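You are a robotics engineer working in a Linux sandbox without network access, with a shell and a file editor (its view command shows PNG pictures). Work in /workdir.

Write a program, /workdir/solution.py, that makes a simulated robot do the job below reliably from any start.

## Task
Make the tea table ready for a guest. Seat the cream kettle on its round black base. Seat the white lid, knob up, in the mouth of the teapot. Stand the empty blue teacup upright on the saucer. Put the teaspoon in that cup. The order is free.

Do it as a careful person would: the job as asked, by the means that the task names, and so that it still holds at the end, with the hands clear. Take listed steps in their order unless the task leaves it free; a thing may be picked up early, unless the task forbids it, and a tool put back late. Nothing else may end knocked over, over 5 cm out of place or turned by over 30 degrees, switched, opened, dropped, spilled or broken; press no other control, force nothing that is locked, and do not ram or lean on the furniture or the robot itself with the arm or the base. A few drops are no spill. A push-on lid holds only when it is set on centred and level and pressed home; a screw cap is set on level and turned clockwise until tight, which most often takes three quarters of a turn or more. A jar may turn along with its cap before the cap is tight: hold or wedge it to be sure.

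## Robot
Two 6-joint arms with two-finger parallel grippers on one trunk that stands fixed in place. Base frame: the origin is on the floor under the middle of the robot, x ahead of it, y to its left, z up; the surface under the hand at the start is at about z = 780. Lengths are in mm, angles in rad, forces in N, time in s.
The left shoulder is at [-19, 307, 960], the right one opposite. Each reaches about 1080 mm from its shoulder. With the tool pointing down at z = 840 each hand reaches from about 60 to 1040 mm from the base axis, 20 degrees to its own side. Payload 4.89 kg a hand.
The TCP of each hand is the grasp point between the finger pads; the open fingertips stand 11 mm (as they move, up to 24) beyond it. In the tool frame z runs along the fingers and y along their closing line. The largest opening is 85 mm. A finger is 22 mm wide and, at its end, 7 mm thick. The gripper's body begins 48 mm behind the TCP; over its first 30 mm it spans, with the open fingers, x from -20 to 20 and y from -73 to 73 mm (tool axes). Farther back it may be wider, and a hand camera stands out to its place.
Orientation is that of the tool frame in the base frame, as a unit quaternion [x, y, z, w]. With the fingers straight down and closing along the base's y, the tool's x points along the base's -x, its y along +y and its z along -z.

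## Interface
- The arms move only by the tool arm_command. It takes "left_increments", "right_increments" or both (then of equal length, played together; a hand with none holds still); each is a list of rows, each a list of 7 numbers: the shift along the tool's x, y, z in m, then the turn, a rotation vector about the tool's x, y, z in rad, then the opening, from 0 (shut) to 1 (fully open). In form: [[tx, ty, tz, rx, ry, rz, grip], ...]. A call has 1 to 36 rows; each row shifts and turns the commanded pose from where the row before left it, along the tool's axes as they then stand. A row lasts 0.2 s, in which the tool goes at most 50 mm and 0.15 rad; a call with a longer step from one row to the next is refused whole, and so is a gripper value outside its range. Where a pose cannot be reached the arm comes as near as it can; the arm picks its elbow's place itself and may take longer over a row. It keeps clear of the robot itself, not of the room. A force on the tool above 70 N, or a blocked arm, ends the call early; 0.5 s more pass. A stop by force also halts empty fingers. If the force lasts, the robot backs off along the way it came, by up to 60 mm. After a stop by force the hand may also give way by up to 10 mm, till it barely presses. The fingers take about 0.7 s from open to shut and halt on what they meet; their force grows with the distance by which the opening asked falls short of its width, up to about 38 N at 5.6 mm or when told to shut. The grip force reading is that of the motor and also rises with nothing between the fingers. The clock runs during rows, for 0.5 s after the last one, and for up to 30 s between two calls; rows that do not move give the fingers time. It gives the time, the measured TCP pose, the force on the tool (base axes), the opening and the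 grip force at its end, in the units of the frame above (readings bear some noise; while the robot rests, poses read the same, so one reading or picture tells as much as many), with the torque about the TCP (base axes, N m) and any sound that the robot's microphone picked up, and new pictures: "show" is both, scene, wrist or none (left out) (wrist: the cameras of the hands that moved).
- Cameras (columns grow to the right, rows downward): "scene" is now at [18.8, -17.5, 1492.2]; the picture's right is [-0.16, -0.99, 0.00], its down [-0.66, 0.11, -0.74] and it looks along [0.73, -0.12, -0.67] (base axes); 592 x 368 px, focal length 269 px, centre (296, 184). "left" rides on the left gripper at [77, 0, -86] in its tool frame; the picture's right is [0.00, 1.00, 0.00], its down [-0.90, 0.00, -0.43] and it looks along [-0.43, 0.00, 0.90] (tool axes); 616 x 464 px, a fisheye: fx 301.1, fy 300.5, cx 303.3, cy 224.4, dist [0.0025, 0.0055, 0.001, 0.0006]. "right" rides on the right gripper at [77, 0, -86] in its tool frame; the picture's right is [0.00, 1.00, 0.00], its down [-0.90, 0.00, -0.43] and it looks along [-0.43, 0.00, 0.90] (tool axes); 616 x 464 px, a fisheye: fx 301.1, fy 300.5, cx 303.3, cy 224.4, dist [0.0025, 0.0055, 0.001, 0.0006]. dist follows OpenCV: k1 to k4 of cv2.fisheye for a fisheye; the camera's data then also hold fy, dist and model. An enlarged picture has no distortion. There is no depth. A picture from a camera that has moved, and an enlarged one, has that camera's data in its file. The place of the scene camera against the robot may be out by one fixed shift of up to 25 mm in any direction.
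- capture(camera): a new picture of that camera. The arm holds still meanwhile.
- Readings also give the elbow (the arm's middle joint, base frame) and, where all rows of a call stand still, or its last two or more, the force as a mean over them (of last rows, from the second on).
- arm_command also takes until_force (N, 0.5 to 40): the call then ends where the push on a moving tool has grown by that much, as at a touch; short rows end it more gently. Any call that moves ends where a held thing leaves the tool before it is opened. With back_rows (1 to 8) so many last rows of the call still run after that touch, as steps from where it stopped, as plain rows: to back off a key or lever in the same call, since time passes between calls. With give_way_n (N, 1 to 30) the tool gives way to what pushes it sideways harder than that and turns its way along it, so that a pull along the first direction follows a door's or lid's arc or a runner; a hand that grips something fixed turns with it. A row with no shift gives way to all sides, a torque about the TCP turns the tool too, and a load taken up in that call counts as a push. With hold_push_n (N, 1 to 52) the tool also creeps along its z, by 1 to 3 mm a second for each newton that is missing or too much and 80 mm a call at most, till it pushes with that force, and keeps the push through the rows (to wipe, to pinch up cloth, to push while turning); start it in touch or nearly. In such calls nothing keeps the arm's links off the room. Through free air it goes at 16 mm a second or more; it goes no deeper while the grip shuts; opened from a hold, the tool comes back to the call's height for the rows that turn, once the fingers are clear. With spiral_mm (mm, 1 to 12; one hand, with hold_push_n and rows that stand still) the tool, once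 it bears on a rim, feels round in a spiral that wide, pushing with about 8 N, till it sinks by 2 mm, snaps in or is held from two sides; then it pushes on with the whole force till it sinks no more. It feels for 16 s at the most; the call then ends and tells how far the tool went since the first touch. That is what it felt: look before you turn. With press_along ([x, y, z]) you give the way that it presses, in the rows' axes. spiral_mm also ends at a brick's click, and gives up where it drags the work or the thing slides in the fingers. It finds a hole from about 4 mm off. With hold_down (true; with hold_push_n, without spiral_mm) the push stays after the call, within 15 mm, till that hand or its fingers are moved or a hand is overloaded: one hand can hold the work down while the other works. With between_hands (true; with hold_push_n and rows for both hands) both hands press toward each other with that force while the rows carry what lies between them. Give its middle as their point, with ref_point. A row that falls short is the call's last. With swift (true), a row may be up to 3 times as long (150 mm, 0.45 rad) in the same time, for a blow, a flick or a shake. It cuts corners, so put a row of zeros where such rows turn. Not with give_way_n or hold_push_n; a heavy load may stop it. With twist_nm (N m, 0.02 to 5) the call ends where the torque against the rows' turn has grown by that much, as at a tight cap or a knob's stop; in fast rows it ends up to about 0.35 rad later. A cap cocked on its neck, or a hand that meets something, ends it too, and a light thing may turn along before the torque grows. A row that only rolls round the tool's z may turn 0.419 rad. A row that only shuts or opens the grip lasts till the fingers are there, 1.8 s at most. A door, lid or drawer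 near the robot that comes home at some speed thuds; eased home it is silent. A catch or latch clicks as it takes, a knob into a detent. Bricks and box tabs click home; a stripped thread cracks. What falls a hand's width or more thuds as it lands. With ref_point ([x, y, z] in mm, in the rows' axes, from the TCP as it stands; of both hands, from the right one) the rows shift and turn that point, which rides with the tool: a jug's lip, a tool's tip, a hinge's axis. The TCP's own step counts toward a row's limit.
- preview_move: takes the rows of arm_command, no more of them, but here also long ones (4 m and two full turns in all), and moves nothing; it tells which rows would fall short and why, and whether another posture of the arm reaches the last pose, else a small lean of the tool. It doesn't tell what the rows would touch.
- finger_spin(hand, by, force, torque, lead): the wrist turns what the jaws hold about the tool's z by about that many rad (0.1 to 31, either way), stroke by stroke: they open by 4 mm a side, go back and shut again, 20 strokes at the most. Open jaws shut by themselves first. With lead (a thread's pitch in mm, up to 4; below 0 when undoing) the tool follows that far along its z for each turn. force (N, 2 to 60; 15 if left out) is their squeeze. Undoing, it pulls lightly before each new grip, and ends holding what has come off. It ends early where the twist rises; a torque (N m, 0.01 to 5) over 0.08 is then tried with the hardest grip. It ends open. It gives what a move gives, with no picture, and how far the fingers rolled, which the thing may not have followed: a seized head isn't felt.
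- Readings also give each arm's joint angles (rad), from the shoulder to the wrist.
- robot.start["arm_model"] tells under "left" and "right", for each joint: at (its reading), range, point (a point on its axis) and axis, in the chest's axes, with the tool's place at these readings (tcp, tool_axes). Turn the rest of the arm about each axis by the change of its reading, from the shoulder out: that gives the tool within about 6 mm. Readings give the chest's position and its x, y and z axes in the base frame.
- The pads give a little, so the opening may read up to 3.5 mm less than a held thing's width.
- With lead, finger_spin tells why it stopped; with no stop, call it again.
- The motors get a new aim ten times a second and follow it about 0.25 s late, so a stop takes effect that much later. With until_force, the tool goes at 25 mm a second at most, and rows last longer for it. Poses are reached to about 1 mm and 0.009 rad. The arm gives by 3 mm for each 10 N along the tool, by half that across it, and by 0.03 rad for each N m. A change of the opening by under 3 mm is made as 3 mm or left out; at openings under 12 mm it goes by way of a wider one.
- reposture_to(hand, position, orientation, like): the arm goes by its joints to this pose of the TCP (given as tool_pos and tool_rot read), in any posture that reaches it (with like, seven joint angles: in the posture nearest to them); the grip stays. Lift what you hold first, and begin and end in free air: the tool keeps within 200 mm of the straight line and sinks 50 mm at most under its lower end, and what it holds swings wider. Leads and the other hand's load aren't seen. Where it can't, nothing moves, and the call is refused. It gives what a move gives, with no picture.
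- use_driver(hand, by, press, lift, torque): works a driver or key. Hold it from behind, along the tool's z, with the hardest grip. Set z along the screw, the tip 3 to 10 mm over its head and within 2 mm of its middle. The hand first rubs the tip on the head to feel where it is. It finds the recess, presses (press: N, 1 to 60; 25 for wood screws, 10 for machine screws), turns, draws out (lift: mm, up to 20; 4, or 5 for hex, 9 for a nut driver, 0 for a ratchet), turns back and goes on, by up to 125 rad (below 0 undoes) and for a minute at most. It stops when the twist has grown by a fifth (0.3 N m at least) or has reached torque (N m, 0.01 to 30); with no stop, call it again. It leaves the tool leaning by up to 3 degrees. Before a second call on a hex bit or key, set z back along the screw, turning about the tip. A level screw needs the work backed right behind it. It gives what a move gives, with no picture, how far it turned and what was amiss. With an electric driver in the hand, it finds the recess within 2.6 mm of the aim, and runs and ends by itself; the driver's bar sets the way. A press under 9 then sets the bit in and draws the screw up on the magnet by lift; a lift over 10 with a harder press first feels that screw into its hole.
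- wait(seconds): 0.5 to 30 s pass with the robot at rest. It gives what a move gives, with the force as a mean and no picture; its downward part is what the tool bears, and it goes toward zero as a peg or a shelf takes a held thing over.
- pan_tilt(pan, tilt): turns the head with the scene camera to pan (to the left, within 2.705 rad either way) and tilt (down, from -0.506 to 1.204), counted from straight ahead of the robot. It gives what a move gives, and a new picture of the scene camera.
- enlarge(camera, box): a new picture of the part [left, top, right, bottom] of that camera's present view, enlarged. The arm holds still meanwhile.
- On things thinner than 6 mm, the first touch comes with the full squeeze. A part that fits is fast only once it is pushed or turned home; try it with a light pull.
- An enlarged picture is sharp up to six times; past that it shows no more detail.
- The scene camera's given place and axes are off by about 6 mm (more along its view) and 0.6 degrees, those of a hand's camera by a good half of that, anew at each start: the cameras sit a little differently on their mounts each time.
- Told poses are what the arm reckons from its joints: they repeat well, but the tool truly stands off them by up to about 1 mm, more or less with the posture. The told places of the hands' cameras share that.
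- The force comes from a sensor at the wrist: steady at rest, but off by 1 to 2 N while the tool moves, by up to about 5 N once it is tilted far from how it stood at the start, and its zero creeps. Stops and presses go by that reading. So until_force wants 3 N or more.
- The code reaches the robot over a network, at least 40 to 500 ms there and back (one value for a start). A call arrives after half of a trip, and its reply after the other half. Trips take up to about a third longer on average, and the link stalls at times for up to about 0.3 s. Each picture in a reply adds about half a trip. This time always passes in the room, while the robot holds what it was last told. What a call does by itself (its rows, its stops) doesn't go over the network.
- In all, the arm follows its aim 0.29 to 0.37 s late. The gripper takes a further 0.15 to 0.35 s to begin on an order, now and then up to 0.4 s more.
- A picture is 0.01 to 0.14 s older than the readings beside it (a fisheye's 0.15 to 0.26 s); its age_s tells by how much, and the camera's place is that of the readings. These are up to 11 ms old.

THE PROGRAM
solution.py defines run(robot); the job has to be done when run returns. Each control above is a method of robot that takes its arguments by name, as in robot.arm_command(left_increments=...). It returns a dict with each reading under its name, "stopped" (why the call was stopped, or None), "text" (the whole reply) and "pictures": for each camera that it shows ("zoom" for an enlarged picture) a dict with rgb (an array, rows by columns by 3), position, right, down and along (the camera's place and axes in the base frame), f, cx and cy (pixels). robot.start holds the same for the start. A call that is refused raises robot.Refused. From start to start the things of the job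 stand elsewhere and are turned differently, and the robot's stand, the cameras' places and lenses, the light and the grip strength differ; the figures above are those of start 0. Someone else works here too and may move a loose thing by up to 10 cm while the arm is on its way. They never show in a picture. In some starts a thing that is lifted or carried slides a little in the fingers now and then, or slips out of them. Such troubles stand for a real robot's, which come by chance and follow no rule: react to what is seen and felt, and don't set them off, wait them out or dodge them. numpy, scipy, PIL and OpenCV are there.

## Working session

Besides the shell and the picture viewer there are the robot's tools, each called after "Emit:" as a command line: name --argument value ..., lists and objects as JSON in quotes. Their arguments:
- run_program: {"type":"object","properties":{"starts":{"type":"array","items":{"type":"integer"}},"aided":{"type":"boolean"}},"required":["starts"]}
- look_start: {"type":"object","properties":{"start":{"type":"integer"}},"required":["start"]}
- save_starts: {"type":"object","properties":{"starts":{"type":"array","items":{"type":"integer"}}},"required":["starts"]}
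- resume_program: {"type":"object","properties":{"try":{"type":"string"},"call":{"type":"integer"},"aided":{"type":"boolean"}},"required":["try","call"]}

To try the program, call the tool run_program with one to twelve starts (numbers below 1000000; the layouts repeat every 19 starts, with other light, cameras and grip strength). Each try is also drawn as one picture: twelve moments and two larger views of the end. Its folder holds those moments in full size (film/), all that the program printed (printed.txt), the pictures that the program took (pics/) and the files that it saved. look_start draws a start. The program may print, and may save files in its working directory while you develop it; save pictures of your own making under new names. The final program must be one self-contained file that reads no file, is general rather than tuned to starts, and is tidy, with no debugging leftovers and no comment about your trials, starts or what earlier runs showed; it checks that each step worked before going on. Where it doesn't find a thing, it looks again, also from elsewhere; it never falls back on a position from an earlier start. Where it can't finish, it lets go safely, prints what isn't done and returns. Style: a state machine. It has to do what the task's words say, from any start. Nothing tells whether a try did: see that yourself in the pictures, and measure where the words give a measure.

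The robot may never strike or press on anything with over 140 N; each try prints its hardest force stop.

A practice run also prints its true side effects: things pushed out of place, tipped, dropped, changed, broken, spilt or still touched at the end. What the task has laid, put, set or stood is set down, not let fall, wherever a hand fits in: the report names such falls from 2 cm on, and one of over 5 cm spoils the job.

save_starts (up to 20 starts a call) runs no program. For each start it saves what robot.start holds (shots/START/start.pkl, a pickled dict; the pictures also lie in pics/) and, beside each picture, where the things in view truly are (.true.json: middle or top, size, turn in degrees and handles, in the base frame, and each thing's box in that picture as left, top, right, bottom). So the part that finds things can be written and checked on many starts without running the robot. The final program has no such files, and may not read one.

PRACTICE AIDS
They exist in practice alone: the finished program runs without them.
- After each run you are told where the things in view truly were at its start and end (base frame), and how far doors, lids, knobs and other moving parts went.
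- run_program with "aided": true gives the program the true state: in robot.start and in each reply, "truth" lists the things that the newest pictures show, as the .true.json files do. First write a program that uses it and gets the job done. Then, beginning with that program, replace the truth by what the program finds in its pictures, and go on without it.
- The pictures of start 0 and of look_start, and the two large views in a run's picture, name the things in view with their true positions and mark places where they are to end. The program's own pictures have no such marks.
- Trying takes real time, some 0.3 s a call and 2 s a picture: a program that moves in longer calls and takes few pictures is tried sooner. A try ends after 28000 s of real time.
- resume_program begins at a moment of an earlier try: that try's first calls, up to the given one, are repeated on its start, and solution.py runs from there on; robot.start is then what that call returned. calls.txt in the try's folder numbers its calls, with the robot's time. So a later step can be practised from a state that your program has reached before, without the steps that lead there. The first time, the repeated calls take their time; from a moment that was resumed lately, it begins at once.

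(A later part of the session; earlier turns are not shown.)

```bash
cd /workdir && cat parts/40_shapes.py parts/45_find.py
```

```text
# ---------------------------------------------------------------- the things and their shapes

def flat(corners, yaw=0.0):
    """Points given as (radius, height) in an upright plane through the axis."""
    radius, height = np.asarray(corners, float).T
    return radius[:, None] * heading(yaw) + height[:, None] * UP


def rings(corners, count):
    return np.concatenate([ring(radius, height, count, i) for i, (radius, height) in enumerate(corners)])


def mirrored(half):
    return np.r_[half, (np.array(half) * [1, -1, 1])[::-1]]


class Shape:
    """A round body with tubes on it. Its frame stands in the middle of its foot, x toward its handle.

    profile: (radius, height) from foot to top. hollow: radius and floor of the space inside.
    rims: circles that show as edges from all sides. tubes: (centre line, radius).
    fittings: (offset, shape) of round parts off its axis. bulges: further spheres that take up room.
    patches and marks: (colour, points) that tell where it stands and how it is turned.
    sure: the least score with which it counts as found. match: the least share of its contour on edges.
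    """

    def __init__(self, name, patches=(), marks=(), profile=(), hollow=(0, 999), rims=(), tubes=(), fittings=(),
                 bulges=(), sure=0.4, match=0.6):
        self.name, self.patches, self.marks, self.sure, self.match = name, patches, marks, sure, match
        self.hollow, self.rims, self.fittings = hollow, rims, fittings
        self.profile = np.array(profile, float).reshape(-1, 2)
        self.tubes = [(trace(corners, 4.0), radius) for corners, radius in tubes]
        self.extras = np.array([(*centre, max(radius, 3.0)) for corners, radius in tubes
                                for centre in trace(corners, 1.5 * max(radius, 8.0))] + list(bulges)).reshape(-1, 4)
        skin = [(*centre, 4.0) for radius, height in (trace(profile, 14.0) if profile else ())
                for centre in ring(max(radius - 4, 0), max(height, 4), 1 + int(radius / 2))]
        self.balls = np.r_[self.extras, np.reshape(skin, (-1, 4))]
        self.middle = (self.balls[:, :3].min(0) + self.balls[:, :3].max(0)) / 2
        self.size = (length(self.balls[:, :3] - self.middle) + self.balls[:, 3]).max()

    def cylinders(self, place):
        """Upright cylinders (x, y, radius, low, high) that enclose it."""
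        found = [(x, y, radius, z - radius, z + radius) for x, y, z, radius in placed(place[None], self.extras)[0]]
        for (r0, z0), (r1, z1) in zip(self.profile, self.profile[1:]):
            x, y, z = apply(place, (z0 + z1) / 2 * UP)
            half = abs(z1 - z0) / 2 + max(r0, r1) * np.sin(tilt_of(place))
            found.append((x, y, max(r0, r1), z - half, z + half))
        return np.array(found)

    def hides(self, eye, points):
        """Which points the round body hides from the eye."""
        if not len(self.profile):
            return np.zeros(len(points), bool)
        radius, height = self.profile.T
        rays, reach = unit(eye - points), np.hypot(radius.max(), np.ptp(height) / 2)
        entry = np.maximum(dot(self.middle * UP - points, rays) - reach, 0)
        way = points + (entry + np.linspace(1.2, np.sqrt(2 * reach), 36)[:, None] ** 2)[..., None] * rays
        r, z = length(way[..., :2]), way[..., 2]
        outside_hollow = np.maximum(r - self.hollow[0], self.hollow[1] - z)
        return (np.minimum(np.interp(z, height, radius, -9, -9) - r, outside_hollow) > 0.5).any(0)

    def contour(self, eye):
        """The points that the eye sees as edges, each with the direction across its edge."""
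        found = [np.hstack(part.contour(eye - offset)) + (*offset, 0, 0, 0) for offset, part in self.fittings]

        def add(centres, tangents, radius=0.0):
            across = unit(np.cross(tangents, eye - centres))
            found.extend(np.c_[centres + radius * way * across, way * across] for way in (1, -1)[:1 + (radius > 0)])

        def circle(radius, height):
            points = ring(radius, height, 20 + int(radius))
            return points, np.cross(UP, points), unit(points * [1, 1, 0])

        for centres, radius in self.tubes:
            add(centres, np.gradient(centres, axis=0), radius)
        for rim in self.rims:
            add(*circle(*rim)[:2])
        if not len(self.profile):
            return np.hsplit(np.concatenate(found), 2)
        faces = np.r_[[(0, -1)], unit(np.diff(self.profile, axis=0) @ [[0, -1], [1, 0]]), [(0, 1)]]
        for corner, below, above in zip(self.profile, faces, faces[1:]):
            points, tangents, out = circle(*corner)
            turning = np.prod([dot(out * face[0] + UP * face[1], eye - points) for face in (below, above)], 0) < 0
            if tuple(corner) not in self.rims:
                add(points[turning], tangents[turning])
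        for low, high, (out, up) in zip(self.profile, self.profile[1:], faces[1:]):
            cosine = (low[0] - up * (eye[2] - low[1]) / (out + 1e-9)) / (length(eye[:2]) + 1e-9)
            for way in (-1, 1) if abs(cosine) < 1 else ():
                side = flat(trace([low, high], 4.0)[1:], bearing(eye) + way * np.arccos(cosine))
                add(side, flat([high - low], bearing(side[0])))
        found = np.concatenate(found)
        return np.hsplit(found[~self.hides(eye, found[:, :3])], 2)


CUP_FORM = dict(
    profile=[(21.8, 0), (24, 8), (36.7, 21.8), (40.9, 47), (41.7, 55.5)], hollow=(38.5, 20),
    rims=[(41.7, 55.5), (38.8, 55.5)])
CUP = Shape(
    "cup", **CUP_FORM, tubes=[(flat([(43, 48), (53, 52), (61, 48), (63, 38), (55, 26), (40, 20)]), 3.6)],
    patches=[("blue", rings([(40, 55)], 20)), ("grey", rings([(12, 55), (28, 55)], 8))],
    marks=[("blue", flat([(49, 51), (53, 52), (57, 50), (61, 48), (63, 42)]))])
FULL_CUP = Shape(
    "full cup", **CUP_FORM, bulges=[(0, 0, 5, 52)],
    patches=[("tea", rings([(5, 40), (15, 40)], 6)), ("grey", rings([(35, 52)], 12))])
SAUCER = Shape(
    "saucer", profile=[(40, 0), (68, 15.5)], hollow=(66, 4), rims=[(68, 15.5), (39.4, 5.2)],
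    patches=[("table", rings([(53, 12)], 12)), ("edge", rings([(68, 15.5)], 24)), ("flower", rings([(18, 5)], 8))],
    match=0.55)
SPOON = Shape(
    "spoon", tubes=[(mirrored([(118, 0, 2.5), (115, 4.4, 2.5), (103, 4.5, 2), (88, 4.2, 3.5), (68, 3.1, 7.8),
                               (48, 2, 12.2), (33, 1.6, 12.6), (24, 3.2, 10.8), (18, 8.9, 9.5), (10, 12.6, 10),
                               (0, 13.9, 10), (-10, 11.5, 10.2), (-18, 7, 10.8), (-22, 0, 10.8)]), 0.0)],
    bulges=[(0, 0, 8, 8)],
    patches=[("grey", rings([(3, 9), (9, 9)], 5)), ("table", rings([(30, 5)], 12))],
    marks=[("grey", flat(trace([(68, 8), (88, 3.5), (112, 2)], 6))),
           ("table", mirrored(trace([(40, 13, 4), (115, 15, 2)], 15)))], sure=0.5)
LID_KNOB = [(6, 24.8), (5, 29), (9.7, 33.5), (9.2, 38.4), (6.9, 40.4)]
LID = Shape(  # Its knob counts twice, as its edge hardly shows against the teapot.
    "lid", profile=[(36, 0), (36, 7), (42.8, 8.4), (42.8, 10.5), (27, 18), *LID_KNOB],
    fittings=[((0, 0, 0), Shape("knob", profile=LID_KNOB))],
    patches=[("pale", rings([(15, 21), (35, 14)], 10)), ("table", rings([(54, 8)], 16))], sure=0.6, match=0.48)
TEAPOT = Shape(
    "teapot", profile=[(44.6, 0), (53, 11.6), (67.7, 41), (70.8, 57), (69.4, 73.5), (61.6, 99.5), (55.7, 107),
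                       (42.6, 111.5), (41.5, 117.5)], hollow=(39.5, 90), rims=[(39.1, 117), (39.1, 111)],
    tubes=[(flat([(72, 93), (90, 95), (107, 88), (118, 72), (112, 54), (90, 39), (70, 30)]), 8.0),
           (flat([(-90, 66), (-107, 96), (-121, 115)]), 8.0)],
    patches=[("pale", rings([(50, 109), (45, 112)], 10)), ("shade", rings([(10, 117), (26, 117)], 6)),
             ("table", rings([(100, 10)], 16))],
    marks=[("pale", flat([(80, 95), (92, 95), (104, 90), (114, 79), (118, 68), (-100, 85), (-115, 107)]))],
    match=0.5)
BASE = Shape(
    "base", profile=[(89.8, 2), (89.8, 23)], hollow=(80, 16), rims=[(89.8, 23)],
    patches=[("dark", rings([(30, 20), (60, 20), (82, 22)], 10)), ("table", rings([(104, 12)], 16))])
KETTLE = Shape(
    "kettle", profile=[(78.3, 3.5), (78.9, 18.4), (70.3, 103), (59.6, 193.8), (58.5, 196.8), (58.7, 200.1),
                       (52.7, 204.7), (22, 208)], rims=[(78.9, 18.4), (59.6, 193.8), (58.5, 196.8)],
    tubes=[(flat([(66, 178), (96.8, 180.2), (110.5, 174.6), (119.8, 162.1), (122.1, 150.2), (125.2, 69.6),
                  (123, 57.5), (112, 46), (84, 38)]), 11.3), (mirrored([(61.4, 13, 199.4)]), 3.2)],
    fittings=[((-12.7, 0, 0), Shape("knob", profile=[(5.7, 209.4), (4.6, 214.7), (10.5, 219), (10.7, 224.3),
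                                                     (8.5, 227)]))],
    bulges=[(-13, 0, 218, 14), (-62, 0, 188, 16), (49, -81, 20, 12), (58, -97, 20, 18)],
    patches=[("dark", rings([(15, 206), (45, 202)], 8)), ("pale", rings([(68, 130), (75, 60)], 12))],
    marks=[("dark", flat(trace([(80, 180), (111, 175), (122.5, 150), (126, 72)], 15)))], match=0.55)
SHAPES = (KETTLE, BASE, TEAPOT, CUP, FULL_CUP, LID, SAUCER, SPOON)


# ---------------------------------------------------------------- finding things

TRIALS = np.r_[np.zeros((1, 6)), np.random.default_rng(0).uniform(-1, 1, (2500, 6))]


def likeness(patches, places, pictures):
    """From 0 to 1 for each place: do the patches have their colours there?"""
    score = np.ones(len(places))
    for colour, points in patches:
        points = placed(places, points)
        hits, seen = np.moveaxis(sum(p.read(p.layer(colour), p.project(points)).mean(1) for p in pictures), -1, 0)
        score *= np.maximum(hits, 0) / np.maximum(seen, 0.4)
    return score ** (1 / len(patches))


def edge_strength(picture, points, across, offsets):
    """How much of an edge there is, from 0 to 1, at these offsets across each point."""
    pixels = picture.project(points[:, None] + offsets[:, None] * across[:, None])
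    step = unit(pixels[:, -1:] - pixels[:, :1])
    change = picture.read(picture.smooth, pixels + step) - picture.read(picture.smooth, pixels - step)
    change = length(change @ [[2, 0, 0], [-2, -2, 1], [0, 2, 0]])
    return change / (change + 19)


def visible_contour(shape, place, picture, others=()):
    """The contour's points and directions as far as the picture shows them, and what share that is."""
    points, across = shape.contour(apply(np.linalg.inv(place), picture.position))
    points, across = apply(place, points), across @ place[:3, :3].T
    seen = picture.shows(points)
    for other, other_place in others:
        seen &= ~other.hides(*(apply(np.linalg.inv(other_place), p) for p in (picture.position, points)))
    return points[seen], across[seen], seen.mean()


def fit_edges(shape, place, pictures, leeway, others=()):
    """Move the shape, by about its leeway (3 shifts, 3 turns), till its contour lies on edges.

    Gives the place and the share of the visible contour that then has an edge.
    """
    leeway, moved, grain, share = np.array(leeway, float), np.zeros(6), 0.25, 0.0
    for searching in (True, False, False):
        centre = apply(place, shape.middle * UP)
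        reach = leeway[:3].max() + leeway[3:].max() * shape.size + 2 if searching else 4.0
        offsets = np.arange(-reach, reach, grain)
        slopes, strengths, blur = [], [], []
        for picture in pictures:
            points, across, seen = visible_contour(shape, place, picture, others)
            if seen:
                slopes.append(np.c_[across, np.cross(points - centre, across)] * leeway)
                strengths.append(edge_strength(picture, points, across, offsets))
                blur.append(0.4 + length(points - picture.position) / picture.data["f"])
        if sum(map(len, slopes)) < 20:
            return place, 0.0
        slopes, strengths, blur = map(np.concatenate, (slopes, strengths, blur))
        rows, step = np.arange(len(slopes)), np.zeros(6)
        for scale in (1.0, 0.35, 0.12) if searching else ():
            smooth = gaussian_filter1d(strengths, 0.1 * reach * scale / grain, axis=1)
            trials = step + scale * TRIALS
            at = np.clip((trials @ slopes.T + reach) / grain + 0.5, 0, len(offsets) - 1).astype(int)
            step = trials[(smooth[rows, at].mean(1) - 0.005 * dot(trials, trials)).argmax()]
        peaks = strengths * (strengths >= maximum_filter1d(strengths, 5, axis=1)) * (strengths > 0.25)
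        for _ in range(4):
            miss = (offsets - (slopes @ step)[:, None]) / blur[:, None]
            support = peaks * np.exp(-miss ** 2 / 2)
            weights = support.max(1) / blur ** 2
            step = np.linalg.solve(slopes.T @ (slopes * weights[:, None]) + 4 * np.eye(6),
                                   slopes.T @ (weights * offsets[support.argmax(1)]) - 4 * moved)
        share = (peaks * (np.abs(miss) < 1)).any(1).mean()
        moved += step
        spin = turn(step[3:] * leeway[3:])
        place = pose(centre + step[:3] * leeway[:3] + spin @ (place[:3, 3] - centre), spin @ place[:3, :3])
    return place, share


def fit_loose(shape, place, pictures, others=()):
    """Fit a thing that may have shifted or tipped any way, as in the fingers or on another thing."""
    best = (place, 0.0)
    for jolt in np.r_[np.zeros((1, 6)), np.eye(6), -np.eye(6)]:
        start = place @ pose(shape.middle + 12 * jolt[:3], turn(0.25 * jolt[3:])) @ pose(-shape.middle)
        best = max(best, fit_edges(shape, start, pictures, [7, 7, 7, 0.1, 0.1, 0.1], others), key=lambda fit: fit[1])
        if best[1] > 0.85:
            break
    return best


def tube_edges(shape, places, pictures):
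    """How much of its tubes shows as edges, for a thing that stands on one spot, turned in these ways."""
    total, foot = np.zeros(len(places)), places[0, :3, 3]
    for (centres, radius), picture, way in product(shape.tubes, pictures, (1, -1)):
        centres = placed(places, centres[::2])
        across = unit(np.cross(np.gradient(centres, axis=1), picture.position - centres)).reshape(-1, 3)
        points = centres.reshape(-1, 3) + way * radius * across
        seen = picture.shows(points)
        seen[seen] = ~shape.hides(picture.position - foot, points[seen] - foot)
        strength = edge_strength(picture, points, across, np.linspace(-1.5, 1.5, 4)).max(1)
        total += (seen * (strength - 0.25)).reshape(len(places), -1).sum(1)
    return np.maximum(total, 0)


def turned_right(shape, place, pictures):
    """The place of a thing that stands about here, turned so that its marks and tubes fit."""
    spins = np.array([spun(yaw) for yaw in np.arange(0, 2 * np.pi, 0.04)])
    if len(shape.profile):
        places = fit_edges(shape, place, pictures, [10, 10, 0, 0, 0, 0])[0] @ spins
        scores = tube_edges(shape, places, pictures)
    else:
        places, scores = np.concatenate([shifted(place, shift) @ spins for shift in (0, *ring(3.0, 0, 5))]), 1.0
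    return places[(scores * likeness(shape.marks, places, pictures)).argmax()]


def find(shape, pictures, room, near=None, beside=()):
    """The most likely place of an upright thing on the table, and how sure it is (0 to 1)."""
    points = room.table.grid(6.0).reshape(-1, 3)
    if near is not None:
        points = points[length(points[:, :2] - near[:2, 3]) < 150]
    points = points[room.distance(points + 8 * UP, [shape.name, "clutter", *beside]) > 5]
    places = np.tile(np.eye(4), (len(points), 1, 1))
    places[:, :3, 3] = points
    scores = likeness(shape.patches, places, pictures)
    best = (None, 0.0)
    for _ in range(4):
        if not len(scores) or scores.max() < max(0.25, best[1]):
            break
        place = places[scores.argmax()]
        scores[length(points - place[:3, 3]) < 25] = 0
        if shape.marks:
            place = turned_right(shape, place, pictures)
        place, share = fit_edges(shape, place, pictures, [10, 10, 0, 0, 0, 0.1 * bool(shape.marks)])
        sure = likeness([*shape.patches, *shape.marks], place[None], pictures)[0] * share
        best = max(best, (place, sure), key=lambda entry: entry[1])
    return best


def find_clutter(pictures, room):
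    """Cylinders around whatever else stands on the table."""
    levels = np.arange(55, 240, 20)
    points = room.table.grid(8.0, -10)[None] + levels[:, None, None, None] * UP
    bare = seen = 0
    for picture in pictures:
        votes = picture.layer("table").copy()
        for x, y, radius, low, high in room.cylinders(["clutter"]):
            corners = picture.project(rings([(radius + 5, low - 5), (radius + 5, high + 5)], 16) + (x, y, 0))
            if np.abs(corners).max() < 3000:
                cv2.fillConvexPoly(votes, cv2.convexHull(corners.astype(np.int32)), (0, 0))
        pixels = picture.project(points)
        table, free = np.moveaxis(picture.read(votes, pixels), -1, 0)
        before_table = room.table.inset(picture.on_level(pixels, TABLE_Z)) > 0
        bare, seen = bare + table * before_table, seen + free * before_table
    filled = (seen > 1.5) & (bare < 0.2 * seen)
    count, labels = cv2.connectedComponents(
        cv2.morphologyEx(filled[0].astype(np.uint8), cv2.MORPH_OPEN, np.ones((4, 4))))
    found = []
    for label in range(1, count):
        blob = labels == label
        (x, y), radius = cv2.minEnclosingCircle(points[0, blob, :2].astype(np.float32))
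        solid = np.cumprod(filled[:, blob].mean(1) > 0.3).sum()
        found.append((x, y, max(radius + 12, 50), TABLE_Z, TABLE_Z + max(levels[solid - 1] + 10, 75)))
    return found
```

```bash
cd /workdir && cat parts/10_head.py parts/20_picture.py parts/30_calib.py; ls runs | tail -30; cat dev/summ.py
```

```text
"""Make the tea table ready: cup on saucer, spoon in cup, lid in teapot, kettle on base.

One arm does the work, the one nearer to the table. Its camera is calibrated on the specks of
the table top; things are found by their known shapes and colours. A state machine then takes
each job through look, grasp, carry, set down and check. Lengths are in mm, angles in rad.
"""
from dataclasses import dataclass
from enum import Enum
from itertools import product

import cv2
import numpy as np
from scipy.ndimage import gaussian_filter1d, maximum_filter1d
from scipy.optimize import least_squares
from scipy.spatial.transform import Rotation, Slerp

UP = np.array([0.0, 0.0, 1.0])

TABLE_Z = 840.0
TABLE_SIZE = np.array([890.0, 530.0])

FULL_OPENING = 85.0
CAMERA_AT = np.array([77.0, 0.0, -86.0])
CAMERA_ALONG = np.array([-0.4323, 0.0, 0.9018])


class Trouble(Exception):
    """A step did not work out as it should."""


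# ---------------------------------------------------------------- geometry

def unit(v):
    v = np.asarray(v, float)
    return v / (np.linalg.norm(v, axis=-1, keepdims=True) + 1e-12)


def length(v):
    return np.linalg.norm(v, axis=-1)


def dot(a, b):
    return (a * b).sum(-1)


def wrap(angle):
    return (angle + np.pi) % (2 * np.pi) - np.pi


def heading(angle):
    return np.stack([np.cos(angle), np.sin(angle), np.zeros_like(angle, float)], -1)


def bearing(v):
    return np.arctan2(v[..., 1], v[..., 0])


def turn(rotation_vector):
    return Rotation.from_rotvec(rotation_vector).as_matrix()


def turn_vector(matrix):
    return Rotation.from_matrix(matrix).as_rotvec()


def pose(position, rotation=np.eye(3)):
    matrix = np.eye(4)
    matrix[:3, :3], matrix[:3, 3] = rotation, position
    return matrix


def standing(x, y, height=0.0, yaw=0.0):
    """The pose of an upright thing whose foot is at that height over the table."""
    return pose([x, y, TABLE_Z + height], turn(yaw * UP))


def spun(yaw):
    return pose(np.zeros(3), turn(yaw * UP))


def shifted(start, shift):
    return pose(start[:3, 3] + shift, start[:3, :3])


def drawn_back(tool, distance):
    return shifted(tool, -distance * tool[:3, 2])


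def apply(matrix, points):
    return np.asarray(points, float) @ matrix[:3, :3].T + matrix[:3, 3]


def placed(poses, points):
    """The points, or spheres (x, y, z, radius), as they lie at each of the poses."""
    moved = np.tile(np.asarray(points, float), (len(poses), 1, 1))
    moved[..., :3] = points[:, :3] @ poses[:, :3, :3].transpose(0, 2, 1) + poses[:, None, :3, 3]
    return moved


def yaw_of(matrix):
    return bearing(matrix[:3, 0])


def tilt_of(matrix):
    return np.arccos(np.clip(matrix[2, 2], -1, 1))


def gap(a, b):
    """The level distance between two poses."""
    return length(a[:2, 3] - b[:2, 3])


def tool_axes(azimuth, lean=0.0, roll=0.0):
    """Fingers leaning from straight down toward the azimuth; without roll the camera trails."""
    z = heading(azimuth) * np.sin(lean) - UP * np.cos(lean)
    y = heading(azimuth + np.pi / 2)
    return np.column_stack([np.cross(y, z), y, z]) @ turn(roll * UP)


def line(*corners, spacing=12.0):
    """Poses along straight lines from corner to corner."""
    path = [corners[0][None]]
    for a, b in zip(corners, corners[1:]):
        swing = turn_vector(a[:3, :3].T @ b[:3, :3])
        count = 1 + int(max(length(b[:3, 3] - a[:3, 3]), 250 * length(swing)) / spacing)
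        share = np.linspace(0, 1, count + 1)[1:, None]
        leg = np.tile(np.eye(4), (count, 1, 1))
        leg[:, :3, :3] = a[:3, :3] @ turn(share * swing)
        leg[:, :3, 3] = a[:3, 3] + share * (b[:3, 3] - a[:3, 3])
        path.append(leg)
    return np.concatenate(path)


def ring(radius, height, count, phase=0.0):
    return heading(phase + np.arange(count) * 2 * np.pi / count) * radius + height * UP


def trace(corners, spacing):
    """Evenly spaced points along a line through the corners."""
    corners = np.asarray(corners, float)
    way = np.r_[0, np.cumsum(length(np.diff(corners, axis=0)))]
    at = np.linspace(0, way[-1], 1 + int(np.ceil(way[-1] / spacing)))
    return np.stack([np.interp(at, way, column) for column in corners.T], -1)


def fingertip(opening):
    """How far the fingertips stand beyond the TCP at this opening."""
    return np.sqrt(57.0 ** 2 - (opening / 2 - 6) ** 2) - 33


# ---------------------------------------------------------------- pictures

class Picture:
    """A picture with its camera. Colours are held as log(red/green), log(blue/green), log(green)."""

    def __init__(self, data, tool=None, opening=FULL_OPENING):
        self.data, self.tool, self.opening = data, tool, opening
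        self.size = np.array(data["rgb"].shape[1::-1])
        self.smooth = cv2.GaussianBlur(data["rgb"].astype(np.float32), (0, 0), 0.8)
        log = np.log(self.smooth + 4)
        self.colour = np.dstack([log[..., 0] - log[..., 1], log[..., 2] - log[..., 1], log[..., 1]])
        self.table_colour = np.array([0.27, -0.13, 4.8], np.float32)
        self.layers = {}
        self.correct(np.zeros(6))

    def correct(self, error):
        """Place the camera as told, plus a shift and a turn along its own axes."""
        told = np.column_stack([self.data[axis] for axis in ("right", "down", "along")])
        self.position = self.data["position"] + told @ error[:3]
        self.axes = told @ turn(error[3:])

    def project(self, points):
        local = (points - self.position) @ self.axes
        side, depth = local[..., :2], local[..., 2:]
        if self.data.get("model") == "fisheye":
            flat = unit(side) * np.arctan2(length(side)[..., None], depth)
        else:
            flat = side / np.maximum(depth, 1e-3)
        return flat * self.data["f"] + (self.data["cx"], self.data["cy"])

    def rays(self, pixels):
        """The rays of these pixels of an undistorted picture."""
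        side = (pixels - np.array([self.data["cx"], self.data["cy"]])) / self.data["f"]
        return unit(side @ self.axes[:, :2].T + self.axes[:, 2])

    def on_level(self, pixels, z):
        rays = self.rays(pixels)
        return self.position + rays * ((z - self.position[2]) / rays[..., 2:])

    def read(self, layer, pixels):
        count = pixels.size // 2
        grid = np.resize((pixels - 0.5).astype(np.float32), (count // 1000 + 1, 1000, 2))
        values = cv2.remap(layer, grid, None, cv2.INTER_LINEAR, borderMode=cv2.BORDER_REPLICATE)
        return values.reshape(-1, *layer.shape[2:])[:count].reshape(pixels.shape[:-1] + layer.shape[2:])

    def shows(self, points):
        """Which points lie in the picture, not hidden by the fingers."""
        pixels = self.project(points)
        seen = (pixels > 6).all(-1) & (pixels < self.size - 6).all(-1)
        if self.tool is not None:
            eye, local = (apply(np.linalg.inv(self.tool), p) for p in (self.position, points))
            rays = local - eye
            for x, reach in ((13.0, fingertip(self.opening) + 3), (-11.0, fingertip(self.opening) + 3),
                             (22.0, -12.0)):
                share = (x - eye[0]) / np.minimum(rays[..., 0], -1e-6)
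                y, z = eye[1] + share * rays[..., 1], eye[2] + share * rays[..., 2]
                seen &= (share > 1) | (z > reach) | ((np.abs(y) < self.opening / 2 - 3) & (z > -28))
        return seen

    def pinkness(self):
        """Per pixel, from 0 to 1: could this be the table top, in whatever light?"""
        red, blue, bright = np.moveaxis(self.colour, -1, 0)
        return (ramp(red, 0.1, 0.17) * ramp(red, 0.48, 0.4) * ramp(red + blue, -0.02, 0.06)
                * ramp(blue, -0.3, -0.23) * ramp(bright, 3.7, 4.0))

    def balance(self, table):
        """Take the table's colour in this picture as the measure for all other colours."""
        points = table.grid(10.0).reshape(-1, 3)
        pixels = self.project(points[self.shows(points)])
        if len(pixels):
            pink = self.read(self.colour, pixels)[self.read(self.pinkness(), pixels) > 0.5]
            if len(pink) > 15:
                self.table_colour = np.median(pink, axis=0)

    def layer(self, colour):
        """Per pixel, from 0 to 1: how well it has this colour, and whether the room shows there."""
        if not self.layers:
            red, blue, bright = np.moveaxis(self.colour - self.table_colour, -1, 0)
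            grey, slope = ramp(red, -0.06, -0.12), np.hypot(*np.gradient(bright + blue))
            layers = {
                "table": ramp(np.abs(red), 0.11, 0.06) * ramp(bright, -1.1, -0.8),
                "grey": grey,
                "pale": grey * ramp(bright, -0.6, -0.1),
                "shade": grey * ramp(bright, 0.0, -0.5),
                "dark": ramp(bright, -0.5, -0.85) * ramp(red, 0.15, 0.05),
                "tea": ramp(red, 0.12, 0.25) * ramp(bright, -0.4, -0.8),
                "blue": spread_out(ramp(blue - red, 0.24, 0.32) * ramp(blue, 0.03, 0.08), 3),
                "flower": spread_out(ramp(np.abs(red), 0.12, 0.25), 6),
                "edge": spread_out(ramp(slope, 0.015, 0.04), 2)}
            pixels = level_grid((0, 0), self.size, 8, 0).transpose(1, 0, 2)[..., :2] + 4
            free = self.shows(self.position + 1000 * self.rays(pixels)).astype(np.float32)
            free = cv2.resize(free, None, fx=8, fy=8)[:self.size[1], :self.size[0]]
            self.layers = {name: np.dstack([layer * free, free]).astype(np.float32) for name, layer in layers.items()}
        return self.layers[colour]


def spread_out(layer, pixels):
    return cv2.blur(cv2.dilate(layer, np.ones((2 * pixels - 1,) * 2)), (pixels + 1,) * 2)


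def ramp(value, zero, one):
    return np.clip((value - zero) / (one - zero), 0, 1)


def level_grid(low, high, spacing, z):
    x, y = np.meshgrid(np.arange(low[0], high[0], spacing), np.arange(low[1], high[1], spacing),
                       indexing="ij")
    return np.stack([x, y, np.full_like(x, z, float)], -1)


class Table:
    """The table top; its frame lies in its middle, x along the long side."""

    def __init__(self, x, y, yaw):
        self.pose = standing(x, y, yaw=yaw)
        self.inverse = np.linalg.inv(self.pose)

    def grid(self, spacing, margin=0.0):
        half = TABLE_SIZE / 2 + margin
        return apply(self.pose, level_grid(-half, half, spacing, 0.0))

    def inset(self, points):
        """How far the points lie inside the table's outline."""
        return (TABLE_SIZE / 2 - np.abs(apply(self.inverse, points)[..., :2])).min(-1)


def find_table(pictures):
    """The rectangle of the table's size that is pink inside and not pink around it."""
    pinkness = [picture.pinkness() for picture in pictures]

    def search(x, y, yaws, reach, spacing):
        best = (-np.inf, None)
        inner = np.round(TABLE_SIZE / spacing / 2).astype(int) * 2 + 1
        outer = inner + 2 * int(60 / spacing)
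        for yaw in yaws:
            points = Table(x, y, yaw).grid(spacing, reach + 60)
            vote, weight = 0, 1e-6
            for picture, pink in zip(pictures, pinkness):
                trust = picture.shows(points) * (0.1 if picture.tool is None else 1.0)
                vote = vote + trust * (picture.read(pink, picture.project(points)) - 0.3)
                weight = weight + trust
            vote = vote / np.maximum(weight, 0.25)
            inside, around = (cv2.boxFilter(vote, -1, tuple(size[::-1].tolist()), normalize=False,
                                            borderType=cv2.BORDER_CONSTANT) for size in (inner, outer))
            score = (2 * inside - around) / inner.prod()
            at = np.unravel_index(score.argmax(), score.shape)
            best = max(best, (score[at], (*points[at][:2], yaw)), key=lambda entry: entry[0])
        return best

    _, (x, y, yaw) = search(700, 0, np.radians(np.arange(-90, 90, 5)), 800, 20.0)
    _, (x, y, yaw) = search(x, y, yaw + np.radians(np.arange(-6, 7, 1.5)), 60, 8.0)
    score, place = search(x, y, yaw + np.radians(np.arange(-1, 1.1, 0.5)), 20, 5.0)
    return Table(*place) if score > 0.08 else None


# ---------------------------------------------------------------- camera calibration

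def match_specks(pictures, table):
    """Specks of the table top found in two pictures: (picture, pixel, other picture, pixel) each."""
    spacing, patch, reach = 0.8, 11, 22
    points = table.grid(spacing)
    inside = table.inset(points) > 15
    maps = []
    for picture in pictures:
        pixels = picture.project(points)
        pink = (picture.read(picture.pinkness(), pixels) > 0.5).astype(np.uint8)
        bare = cv2.morphologyEx(pink, cv2.MORPH_CLOSE, np.ones((9, 9))) * (inside & picture.shows(points))
        bare = cv2.erode(bare, np.ones((2 * patch + 5,) * 2))
        bright = cv2.GaussianBlur(picture.read(picture.colour[..., 2].copy(), pixels), (0, 0), 1.0)
        maps.append((bright - cv2.GaussianBlur(bright, (0, 0), 5.0), bare))

    def summit(before, top, after):
        return 0.5 * (before - after) / (before - 2 * top + after)

    matches, wide = [], patch + reach
    for i, (detail, bare) in enumerate(maps):
        specks = cv2.goodFeaturesToTrack(detail, 70, 0.01, 15, mask=bare, blockSize=7)
        for column, row in ([] if specks is None else specks.reshape(-1, 2).astype(int)):
            if min(row, column, len(detail) - 1 - row, detail.shape[1] - 1 - column) < wide:
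                continue
            speck = detail[row - patch:row + patch + 1, column - patch:column + patch + 1]
            for j in range(i + 1, len(maps)):
                if not maps[j][1][row, column]:
                    continue
                window = maps[j][0][row - wide:row + wide + 1, column - wide:column + wide + 1]
                fit = cv2.matchTemplate(window, speck, cv2.TM_CCOEFF_NORMED)
                r, c = np.unravel_index(fit.argmax(), fit.shape)
                if fit[r, c] > 0.75 and 0 < min(r, c) and max(r, c) < 2 * reach:
                    step = (r - reach + summit(*fit[r - 1:r + 2, c]), c - reach + summit(*fit[r, c - 1:c + 2]))
                    there = points[row, column] + table.pose[:3, :2] @ step * spacing
                    matches.append((i, *pictures[i].project(points[row, column]), j, *pictures[j].project(there)))
    return np.array(matches).reshape(-1, 6)


def calibrate(pictures, table):
    """The shift and turn of a hand camera on its mount that make its pictures agree, or None."""
    matches = match_specks(pictures, table)
    if len(matches) < 40:
        return None
    spread = np.array([4, 4, 4, 0.006, 0.006, 0.006])

    def misfit(error):
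        places = np.zeros((2, len(matches), 3))
        for index, picture in enumerate(pictures):
            picture.correct(error * spread)
            for side, seen in enumerate((matches[:, :3], matches[:, 3:])):
                own = seen[:, 0] == index
                places[side, own] = picture.on_level(seen[own, 1:], TABLE_Z)
        return np.r_[(places[0] - places[1])[:, :2].ravel(), 0.5 * error]

    error = least_squares(misfit, np.zeros(6), loss="soft_l1", f_scale=0.7).x
    error = least_squares(misfit, error, loss="cauchy", f_scale=0.5).x
    return error * spread if np.median(np.abs(misfit(error))) < 0.8 else None


002_start1
003_start1
004_start11
005_start11
006_start11
007_start11
008_start11
010_start2
010_start7
011_start3
012_start3
013_start3
014_start1
014_start9
015_start1
016_start1
017_start1
017_start12
017_start14
017_start7
"""compact summary of runs: python dev/summ.py 017"""
import sys,glob,re
for d in sorted(glob.glob(f'/workdir/runs/{sys.argv[1]}*')):
    try: L=open(d+'/log.txt').read().splitlines()
    except FileNotFoundError: continue
    out=[];job=None
    for l in L:
        m=re.match(r'([A-Z_]+) (\S*) ?#(\d+) t=(\d+)',l)
        if m:
            last=m
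            if m[1] in('LOOK',): out.append(f'{m[2]}#{m[3]}')
            elif m[1] in('SURVEY','TURN','PARK','PUT_DOWN','INSPECT'): out.append(m[1])
        elif not l.startswith(' '): out.append('!!'+l[:110])
    print(d.split('/')[-1],' '.join(out),f'end #{last[3]} t={last[4]}')
```

```bash
cd /workdir && for s in 1 7 12 14; do echo "=== $s"; grep -n -A14 "GRASP spoon" runs/017_start$s/log.txt | cut -c1-190 | head -60; done; cat dev/wraptest.py
```

```text
=== 1
143:GRASP spoon #158 t=291
144-     #162 opening 0: w 8.3 ff 29 F [0.6 0.  0.3]->[ 0.6 -0.2  0.3] tool [ 741.9 -228.6  865.5]
145-     #163 stopped: stopped in row 6 (right hand): the held thing left the tool; the commanded pose is now the measured one [[0.0, 0.2, -1.2]]
146-grasp: a move was cut short (stopped in row 6 (right hand): the held thing left the tool; the commanded pose is now the measured one)
147-RECOVER spoon #163 t=301
148-PUT_DOWN spoon #164 t=302
149-     #165 opening 30: w 30.1 ff 0 F [ 0.5  0.2 -1.3]->[ 0.4  0.3 -1.2] tool [ 741.5 -228.5  886.1]
150-CHOOSE spoon #166 t=307
151-LOOK spoon #166 t=307
152-     find cup 0.71 [ 466.3 -165.6] z0.0 yaw-28 tilt0.0  TRUE [ 466.1 -165.2] z5 yaw-28 tilt0
153-     loose cup 0.93 [ 467.3 -163. ] z5.2 yaw-28 tilt3.9 d[1.  2.7 5.2]  TRUE [ 466.1 -165.2] z5 yaw-28 tilt0
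154-     loose cup 0.95 [ 467.8 -162.2] z5.6 yaw-28 tilt4.9 d[1.1 1.8 0.3]  TRUE [ 466.1 -165.2] z5 yaw-28 tilt0
155-     fit saucer 0.71 [ 467.9 -167.1] z0.0 yaw0 tilt0.0 d[ 1.6 -1.2  0. ]  TRUE [ 467. -166.] z0 yaw104 tilt0
156-     find spoon 0.64 [ 689.4 -172.9] z0.0 yaw-49 tilt0.0  TRUE [ 690.1 -172.2] z-3 yaw-50 tilt13
157-     fit spoon 0.85 [ 689.4 -172.9] z0.0 yaw-49 tilt0.0 d[-0.  0.  0.]  TRUE [ 690.1 -172.2] z-3 yaw-50 tilt13
--
162:GRASP spoon #176 t=321
163-     #180 opening 0: w 2.9 ff 23 F [0.2 0.2 0. ]->[ 0.5 -0.1  2.4] tool [ 740.1 -230.6  866.5]
164-     loose spoon 0.45 [ 693.2 -169.6] z14.9 yaw-52 tilt14.5 d[ 3.8  2.1 -9.9]  TRUE [ 699.3 -165.9] z13 yaw-59 tilt86
165-grasp: the spoon is not seen in the fingers
166-RECOVER spoon #183 t=333
167-     loose spoon 0.46 [ 690.9 -168.2] z25.3 yaw-55 tilt0.9 d[1.4 3.5 0.4]  TRUE [ 699.3 -165.9] z13 yaw-59 tilt86
168-PUT_DOWN spoon #185 t=334
169-     #187 stopped: stopped in row 11 (right hand):  [[0.2, 0.3, 0.0]]
170-     #188 opening 30: w 30.1 ff 0 F [0.2 0.3 0. ]->[ 0.5  0.2 -0.4] tool [ 740.8 -231.2  866.3]
171-CHOOSE spoon #189 t=344
172-LOOK spoon #189 t=344
173-     find cup 0.69 [ 466.4 -165. ] z0.0 yaw-28 tilt0.0  TRUE [ 466.1 -165.2] z5 yaw-28 tilt0
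174-     loose cup 0.94 [ 467.  -162.5] z5.2 yaw-28 tilt4.3 d[0.7 2.5 5.2]  TRUE [ 466.1 -165.2] z5 yaw-28 tilt0
175-     loose cup 0.95 [ 468.4 -161.5] z5.7 yaw-28 tilt5.9 d[0.6 0.7 0.1]  TRUE [ 466.1 -165.2] z5 yaw-28 tilt0
176-     fit saucer 0.68 [ 466.4 -165.8] z0.0 yaw0 tilt0.0 d[-1.6  1.3  0. ]  TRUE [ 467. -166.] z0 yaw104 tilt0
--
183:GRASP spoon #199 t=359
184-     #203 opening 0: w 8.3 ff 29 F [-0.2 -1.  -0.3]->[-0.2 -1.1 -0.4] tool [ 741.5 -230.2  865.6]
185-     loose spoon 0.85 [ 712.7 -158.4] z16.5 yaw-68 tilt1.1 d[ 0.6  0.2 -8.6]  TRUE [ 714.6 -157.9] z21 yaw-70 tilt14
186-CARRY spoon #206 t=370
187-ALIGN spoon #207 t=376
188-     loose spoon 0.92 [ 477.9 -159.4] z86.7 yaw12 tilt43.1 d[ 3.   1.3 -1.3]  TRUE [ 451.6 -164.5] z75 yaw9 tilt48
189-     loose cup 0.83 [ 466.2 -165.2] z4.6 yaw-28 tilt0.7 d[-2.1 -3.7 -1.1]  TRUE [ 466.1 -165.2] z5 yaw-28 tilt0
190-SET_DOWN spoon #210 t=379
191-     loose spoon 0.80 [ 476.7 -161.8] z13.6 yaw17 tilt38.8 d[3.6 1.2 0.3]  TRUE [ 449.4 -168.6] z5 yaw14 tilt43
192-RELEASE spoon #215 t=389
193-     #216 opening 30: w 30.1 ff 0 F [1.5 1.2 1.1]->[1.4 0.8 1. ] tool [ 506.4 -153.7  931. ]
194-CHECK spoon #217 t=395
195-     loose spoon 0.80 [ 471.2 -163.2] z13.1 yaw16 tilt40.5 d[-5.5 -1.4 -0.5]  TRUE [ 450.6 -168.4] z3 yaw15 tilt43
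196-     loose cup 0.91 [ 465.2 -165.3] z6.5 yaw-28 tilt1.5 d[-1.  -0.1  1.9]  TRUE [ 465.1 -166.2] z5 yaw-28 tilt0
197-CHOOSE spoon #220 t=398
=== 7
165:GRASP spoon #188 t=433
166-     #191 opening 0: w 8.5 ff 36 F [-0.5  0.   0.4]->[-0.7 -0.2  0.2] tool [648.7 443.7 865.5]
167-     loose spoon 0.65 [572.9 439.8] z34.1 yaw1 tilt1.7 d[ 2.3 -3.3  9.1]  TRUE [581.5 365.7] z-14 yaw44 tilt151
168-CARRY spoon #194 t=445
169-     #195 stopped: stopped in row 1 (left hand): the held thing left the tool; the commanded pose is now the measured one [[-0.2, 0.8, 0.0]]
170-carry: a move was cut short (stopped in row 1 (left hand): the held thing left the tool; the commanded pose is now the measured one)
171-RECOVER spoon #195 t=447
172-PUT_DOWN spoon #196 t=448
173-     #197 opening 30: w 30.0 ff 0 F [-0.2  0.7 -0.2]->[-0.2  0.4 -0.1] tool [647.  441.9 890.5]
174-CHOOSE spoon #198 t=454
175-LOOK spoon #198 t=454
176-     find cup 0.84 [447.4 268.8] z0.0 yaw124 tilt0.0  TRUE [446.6 268.5] z5 yaw122 tilt0
177-     loose cup 0.95 [448.  269.5] z5.7 yaw122 tilt3.0 d[0.6 0.7 5.7]  TRUE [446.6 268.5] z5 yaw122 tilt0
178-     loose cup 0.97 [448.1 270.1] z6.1 yaw122 tilt3.4 d[-0.2 -0.2 -0.1]  TRUE [446.6 268.5] z5 yaw122 tilt0
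179-     fit saucer 0.82 [446.2 268.7] z0.0 yaw0 tilt0.0 d[ 0.3 -0.4  0. ]  TRUE [447. 269.] z0 yaw63 tilt0
--
186:GRASP spoon #208 t=470
187-     #212 opening 0: w 8.1 ff 36 F [ 0.2 -0.1  0.1]->[-0.2 -0.1  0.2] tool [633.9 420.8 865.4]
188-     loose spoon 0.83 [577.7 369.8] z17.9 yaw41 tilt0.7 d[ 1.2  2.1 -7.7]  TRUE [576.9 368.3] z22 yaw43 tilt176
189-CARRY spoon #215 t=483
190-ALIGN spoon #216 t=488
191-     loose spoon 0.85 [456.8 274.4] z83.9 yaw37 tilt41.8 d[ 4.4  0.5 -4.1]  TRUE [433.2 259.8] z75 yaw36 tilt134
192-     loose cup 0.88 [447.  269.4] z4.2 yaw121 tilt1.5 d[-1.1 -0.7 -1.9]  TRUE [446.6 268.5] z5 yaw122 tilt0
193-SET_DOWN spoon #219 t=492
194-     loose spoon 0.77 [451.7 274.8] z15.6 yaw30 tilt39.9 d[-1.5  1.9  1.8]  TRUE [429.4 260. ] z6 yaw30 tilt136
195-RELEASE spoon #225 t=505
196-     #226 opening 30: w 29.6 ff 0 F [ 0.9 -1.2  2.5]->[ 0.5 -1.5  0. ] tool [480.4 290.2 932.1]
197-CHECK spoon #227 t=511
198-     loose spoon 0.76 [447.8 272. ] z27.1 yaw28 tilt39.2 d[-3.9 -2.8 11.6]  TRUE [429.4 261. ] z6 yaw30 tilt137
199-     loose cup 0.91 [444.1 267.5] z6.3 yaw122 tilt0.9 d[-2.9 -1.9  2.1]  TRUE [445.6 267.5] z5 yaw122 tilt0
200-CHOOSE spoon #230 t=516
=== 12
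199:GRASP spoon #232 t=420
200-     #235 opening 0: w 8.4 ff 34 F [ 0.7 -1.4 -1.6]->[ 0.5 -1.5 -1. ] tool [ 856.6 -213.6  866.8]
201-     loose spoon 0.86 [ 800.3 -274.4] z26.2 yaw46 tilt1.0 d[-0.2  0.4  1.2]  TRUE [ 800.7 -271.5] z24 yaw46 tilt4
202-CARRY spoon #238 t=430
203-carry: no clear way to the cup
204-RECOVER spoon #238 t=430
205-     loose spoon 0.80 [ 800.2 -274.1] z26.5 yaw46 tilt1.9 d[-0.1  0.2  0.2]  TRUE [ 800.7 -271.5] z24 yaw46 tilt4
206-PARK spoon #240 t=432
207-     #244 stopped: stopped in row 12 (right hand):  [[0.6, -1.2, 0.6]]
208-     #245 opening 30: w 29.7 ff 0 F [ 0.6 -1.2  0.6]->[ 0.6 -1.3 -0.4] tool [ 863.6 -203.   866.9]
209-CHOOSE spoon #246 t=444
210-LOOK spoon #246 t=444
211-     find cup 0.61 [ 487.7 -204.3] z0.0 yaw-53 tilt0.0  TRUE [ 486.4 -203.2] z5 yaw-52 tilt0
212-     loose cup 0.89 [ 488.9 -201.6] z5.2 yaw-53 tilt5.8 d[1.2 2.8 5.2]  TRUE [ 486.4 -203.2] z5 yaw-52 tilt0
213-     loose cup 0.89 [ 489.9 -200.4] z5.8 yaw-53 tilt7.6 d[ 0.7  0.1 -0.2]  TRUE [ 486.4 -203.2] z5 yaw-52 tilt0
--
222:GRASP spoon #256 t=457
223-     #259 opening 0: w 8.4 ff 34 F [ 0.1 -1.5 -0.2]->[ 0.2 -1.3  0. ] tool [ 865.7 -203.1  867.4]
224-     loose spoon 0.78 [ 810.  -266.3] z23.7 yaw46 tilt1.2 d[-1.8 -0.2 -1.2]  TRUE [ 810.9 -263.7] z21 yaw48 tilt13
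225-CARRY spoon #262 t=467
226-ALIGN spoon #263 t=472
227-     loose spoon 0.88 [ 493.9 -197. ] z85.7 yaw55 tilt44.6 d[ 2.8  1.5 -3.6]  TRUE [ 478.8 -212.8] z74 yaw54 tilt46
228-     loose cup 0.81 [ 486.7 -200.5] z5.0 yaw-52 tilt4.2 d[-2.2  1.  -0.2]  TRUE [ 486.4 -203.2] z5 yaw-52 tilt0
229-SET_DOWN spoon #266 t=474
230-     loose spoon 0.94 [ 487.7 -197.8] z18.2 yaw49 tilt42.6 d[-3.2 -1.3  3.3]  TRUE [ 476.1 -210.8] z3 yaw50 tilt45
231-RELEASE spoon #272 t=486
232-     #273 opening 30: w 30.0 ff 0 F [ 1.  -0.3 -0.9]->[ 1.1 -0.2 -0.8] tool [ 514.6 -164.3  936.5]
233-CHECK spoon #274 t=490
234-     loose spoon 0.88 [ 487.2 -197.4] z18.2 yaw49 tilt45.0 d[-0.5  0.5  0. ]  TRUE [ 475.1 -211.8] z3 yaw50 tilt43
235-     loose cup 0.83 [ 486.1 -201.1] z7.4 yaw-52 tilt4.2 d[-0.6 -0.5  2.4]  TRUE [ 486.4 -203.2] z5 yaw-52 tilt0
236-CHOOSE spoon #277 t=494
=== 14
196:GRASP spoon #194 t=366
197-     #198 opening 0: w 2.9 ff 24 F [ 0.1  0.9 -0.7]->[ 0.1  1.1 -0.6] tool [694.6   8.6 865.9]
198-     loose spoon 0.48 [774.5  25.1] z39.0 yaw-165 tilt0.6 d[ 3.3  2.3 13.8]  TRUE [767.8  34.2] z15 yaw-159 tilt92
199-grasp: the spoon is not seen in the fingers
200-RECOVER spoon #201 t=379
201-     loose spoon 0.48 [774.1  24.9] z38.6 yaw-165 tilt0.5 d[ 2.9  2.1 13.5]  TRUE [767.8  34.2] z15 yaw-159 tilt92
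202-PUT_DOWN spoon #203 t=381
203-     #205 stopped: stopped in row 12 (right hand):  [[0.2, 0.8, -0.5]]
204-     #206 opening 30: w 30.0 ff 0 F [ 0.2  0.8 -0.5]->[ 0.2  0.8 -0.9] tool [694.5   8.4 865.7]
205-CHOOSE spoon #207 t=393
206-LOOK spoon #207 t=393
207-     find cup 0.63 [511.4 -66.4] z0.0 yaw-47 tilt0.0  TRUE [512.7 -65.8] z5 yaw-48 tilt0
208-     loose cup 0.86 [513.2 -64.5] z5.5 yaw-48 tilt3.2 d[1.8 1.8 5.5]  TRUE [512.7 -65.8] z5 yaw-48 tilt0
209-     loose cup 0.88 [513.3 -63.6] z5.9 yaw-48 tilt4.4 d[0.4 1.2 0. ]  TRUE [512.7 -65.8] z5 yaw-48 tilt0
210-     fit saucer 0.78 [512.4 -68.3] z0.0 yaw0 tilt0.0 d[-0.1 -0.4  0. ]  TRUE [513. -66.] z0 yaw-110 tilt0
--
218:GRASP spoon #217 t=416
219-     #221 opening 0: w 8.5 ff 30 F [-0.1  1.4 -0.8]->[-0.1  1.1 -0.8] tool [693.    9.1 865.4]
220-     loose spoon 0.83 [756.5  54.9] z24.2 yaw-145 tilt0.3 d[-0.5  1.3 -1.2]  TRUE [756.8  57.2] z24 yaw-144 tilt7
221-CARRY spoon #224 t=429
222-ALIGN spoon #225 t=437
223-     loose spoon 0.84 [519.6 -61.5] z84.7 yaw8 tilt40.9 d[ 0.4  1.2 -2. ]  TRUE [500.7 -66.3] z73 yaw10 tilt41
224-     loose cup 0.83 [513.7 -66. ] z4.2 yaw-47 tilt1.8 d[ 0.3 -2.4 -1.6]  TRUE [512.7 -65.8] z5 yaw-48 tilt0
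225-SET_DOWN spoon #228 t=441
226-     #232 stopped: stopped in row 15 (right hand):  [[0.9, 0.6, -0.9]]
227-     loose spoon 0.76 [513.6 -67. ] z23.5 yaw13 tilt39.9 d[-6.6 -2.6  7.3]  TRUE [501.4 -69.6] z4 yaw14 tilt41
228-RELEASE spoon #234 t=454
229-     #235 opening 30: w 30.4 ff 0 F [ 0.5  0.5 -1.2]->[ 0.8  0.5 -1.4] tool [560.7 -55.7 929.7]
230-CHECK spoon #236 t=460
231-     loose spoon 0.86 [515.3 -66.4] z26.1 yaw14 tilt39.7 d[1.7 0.6 2.6]  TRUE [498.4 -69.6] z3 yaw14 tilt43
232-     loose cup 0.93 [513.7 -65. ] z6.8 yaw-48 tilt3.1 d[0.  1.1 2.5]  TRUE [511.7 -65.8] z5 yaw-48 tilt0
import sys,pickle,types; sys.path.insert(0,'/workdir/dev')
from spy import *
def kt(t):
    y=np.radians(t['yaw']);th=max(t['foot_top_z'][1]-t['foot_top_z'][0]-196,0)/216
    return np.array([*t['centre'][:2],np.mean(t['foot_top_z'])]),y,th
def wraptests(robot,tests,shot=1,ups=(10,20)):
    out=sys.stdout;sys.stdout=open('log.txt','w',buffering=1)
    spy=Spy(robot);now=robot.start;spy.start=pickle.load(open(f'/workdir/shots/{shot}/start.pkl','rb'))
    arm=Arm(spy,'right',Room(Table(798,-220,-np.pi/4)));arm.rest();arm.opening=51
    def K():
        spy.enlarge(camera='right',box=[100,0,500,300]);return TRUTH[KETTLE][1]
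    def info(tag):
        arm.rest(1.0);t=K();c,y,th=kt(t);lean=np.degrees(np.arccos(-arm.tool[2,2]))
        print(f'   {tag}: tilt {np.degrees(th):.1f} low {t["foot_top_z"][0]-840:.0f} lean {lean:.1f} w {arm.width:.1f} ff {arm.reading("finger_force"):.0f} F {arm.reading("contact_force")} T {arm.reading("torque")} c {(np.linalg.inv(arm.tool)@[*c,1])[:3]}')
        return np.degrees(th)
    for lean,r,z in tests:
        arm.rest();c,y,th=kt(K());P=standing(*(c[:2]-31.5*heading(y)[:2]),0,y)
        tool=P@pose([r,0,z],tool_axes(np.pi,np.radians(lean),np.pi));print('==',lean,r,z)
        arm.move(shifted(tool,70*heading(y)),10);left=arm.feel(tool,4,8)
        if not left: arm.settle(tool)
        arm.set_opening(0);info(f'shut left{left:.0f} at {apply(np.linalg.inv(P),arm.tool[:3,3])}')
        arm.follow(shifted(arm.tool,35*UP)[None],6);t0=info('lift');up=arm.tool
        if t0<7:
            for u in ups:
                arm.follow(pose(up[:3,3]+u*1.5*UP,turn(np.radians(u)*np.cross(UP,heading(y)))@up[:3,:3])[None],6)
                if abs(info(f'up{u}')-u)>9: break
            arm.follow(up[None],6);info('back')
        arm.follow(tool[None],4);arm.set_opening(70);arm.follow(shifted(tool,70*heading(y))[None],10);arm.set_opening(51)
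    sys.stdout.close();sys.stdout=out
```

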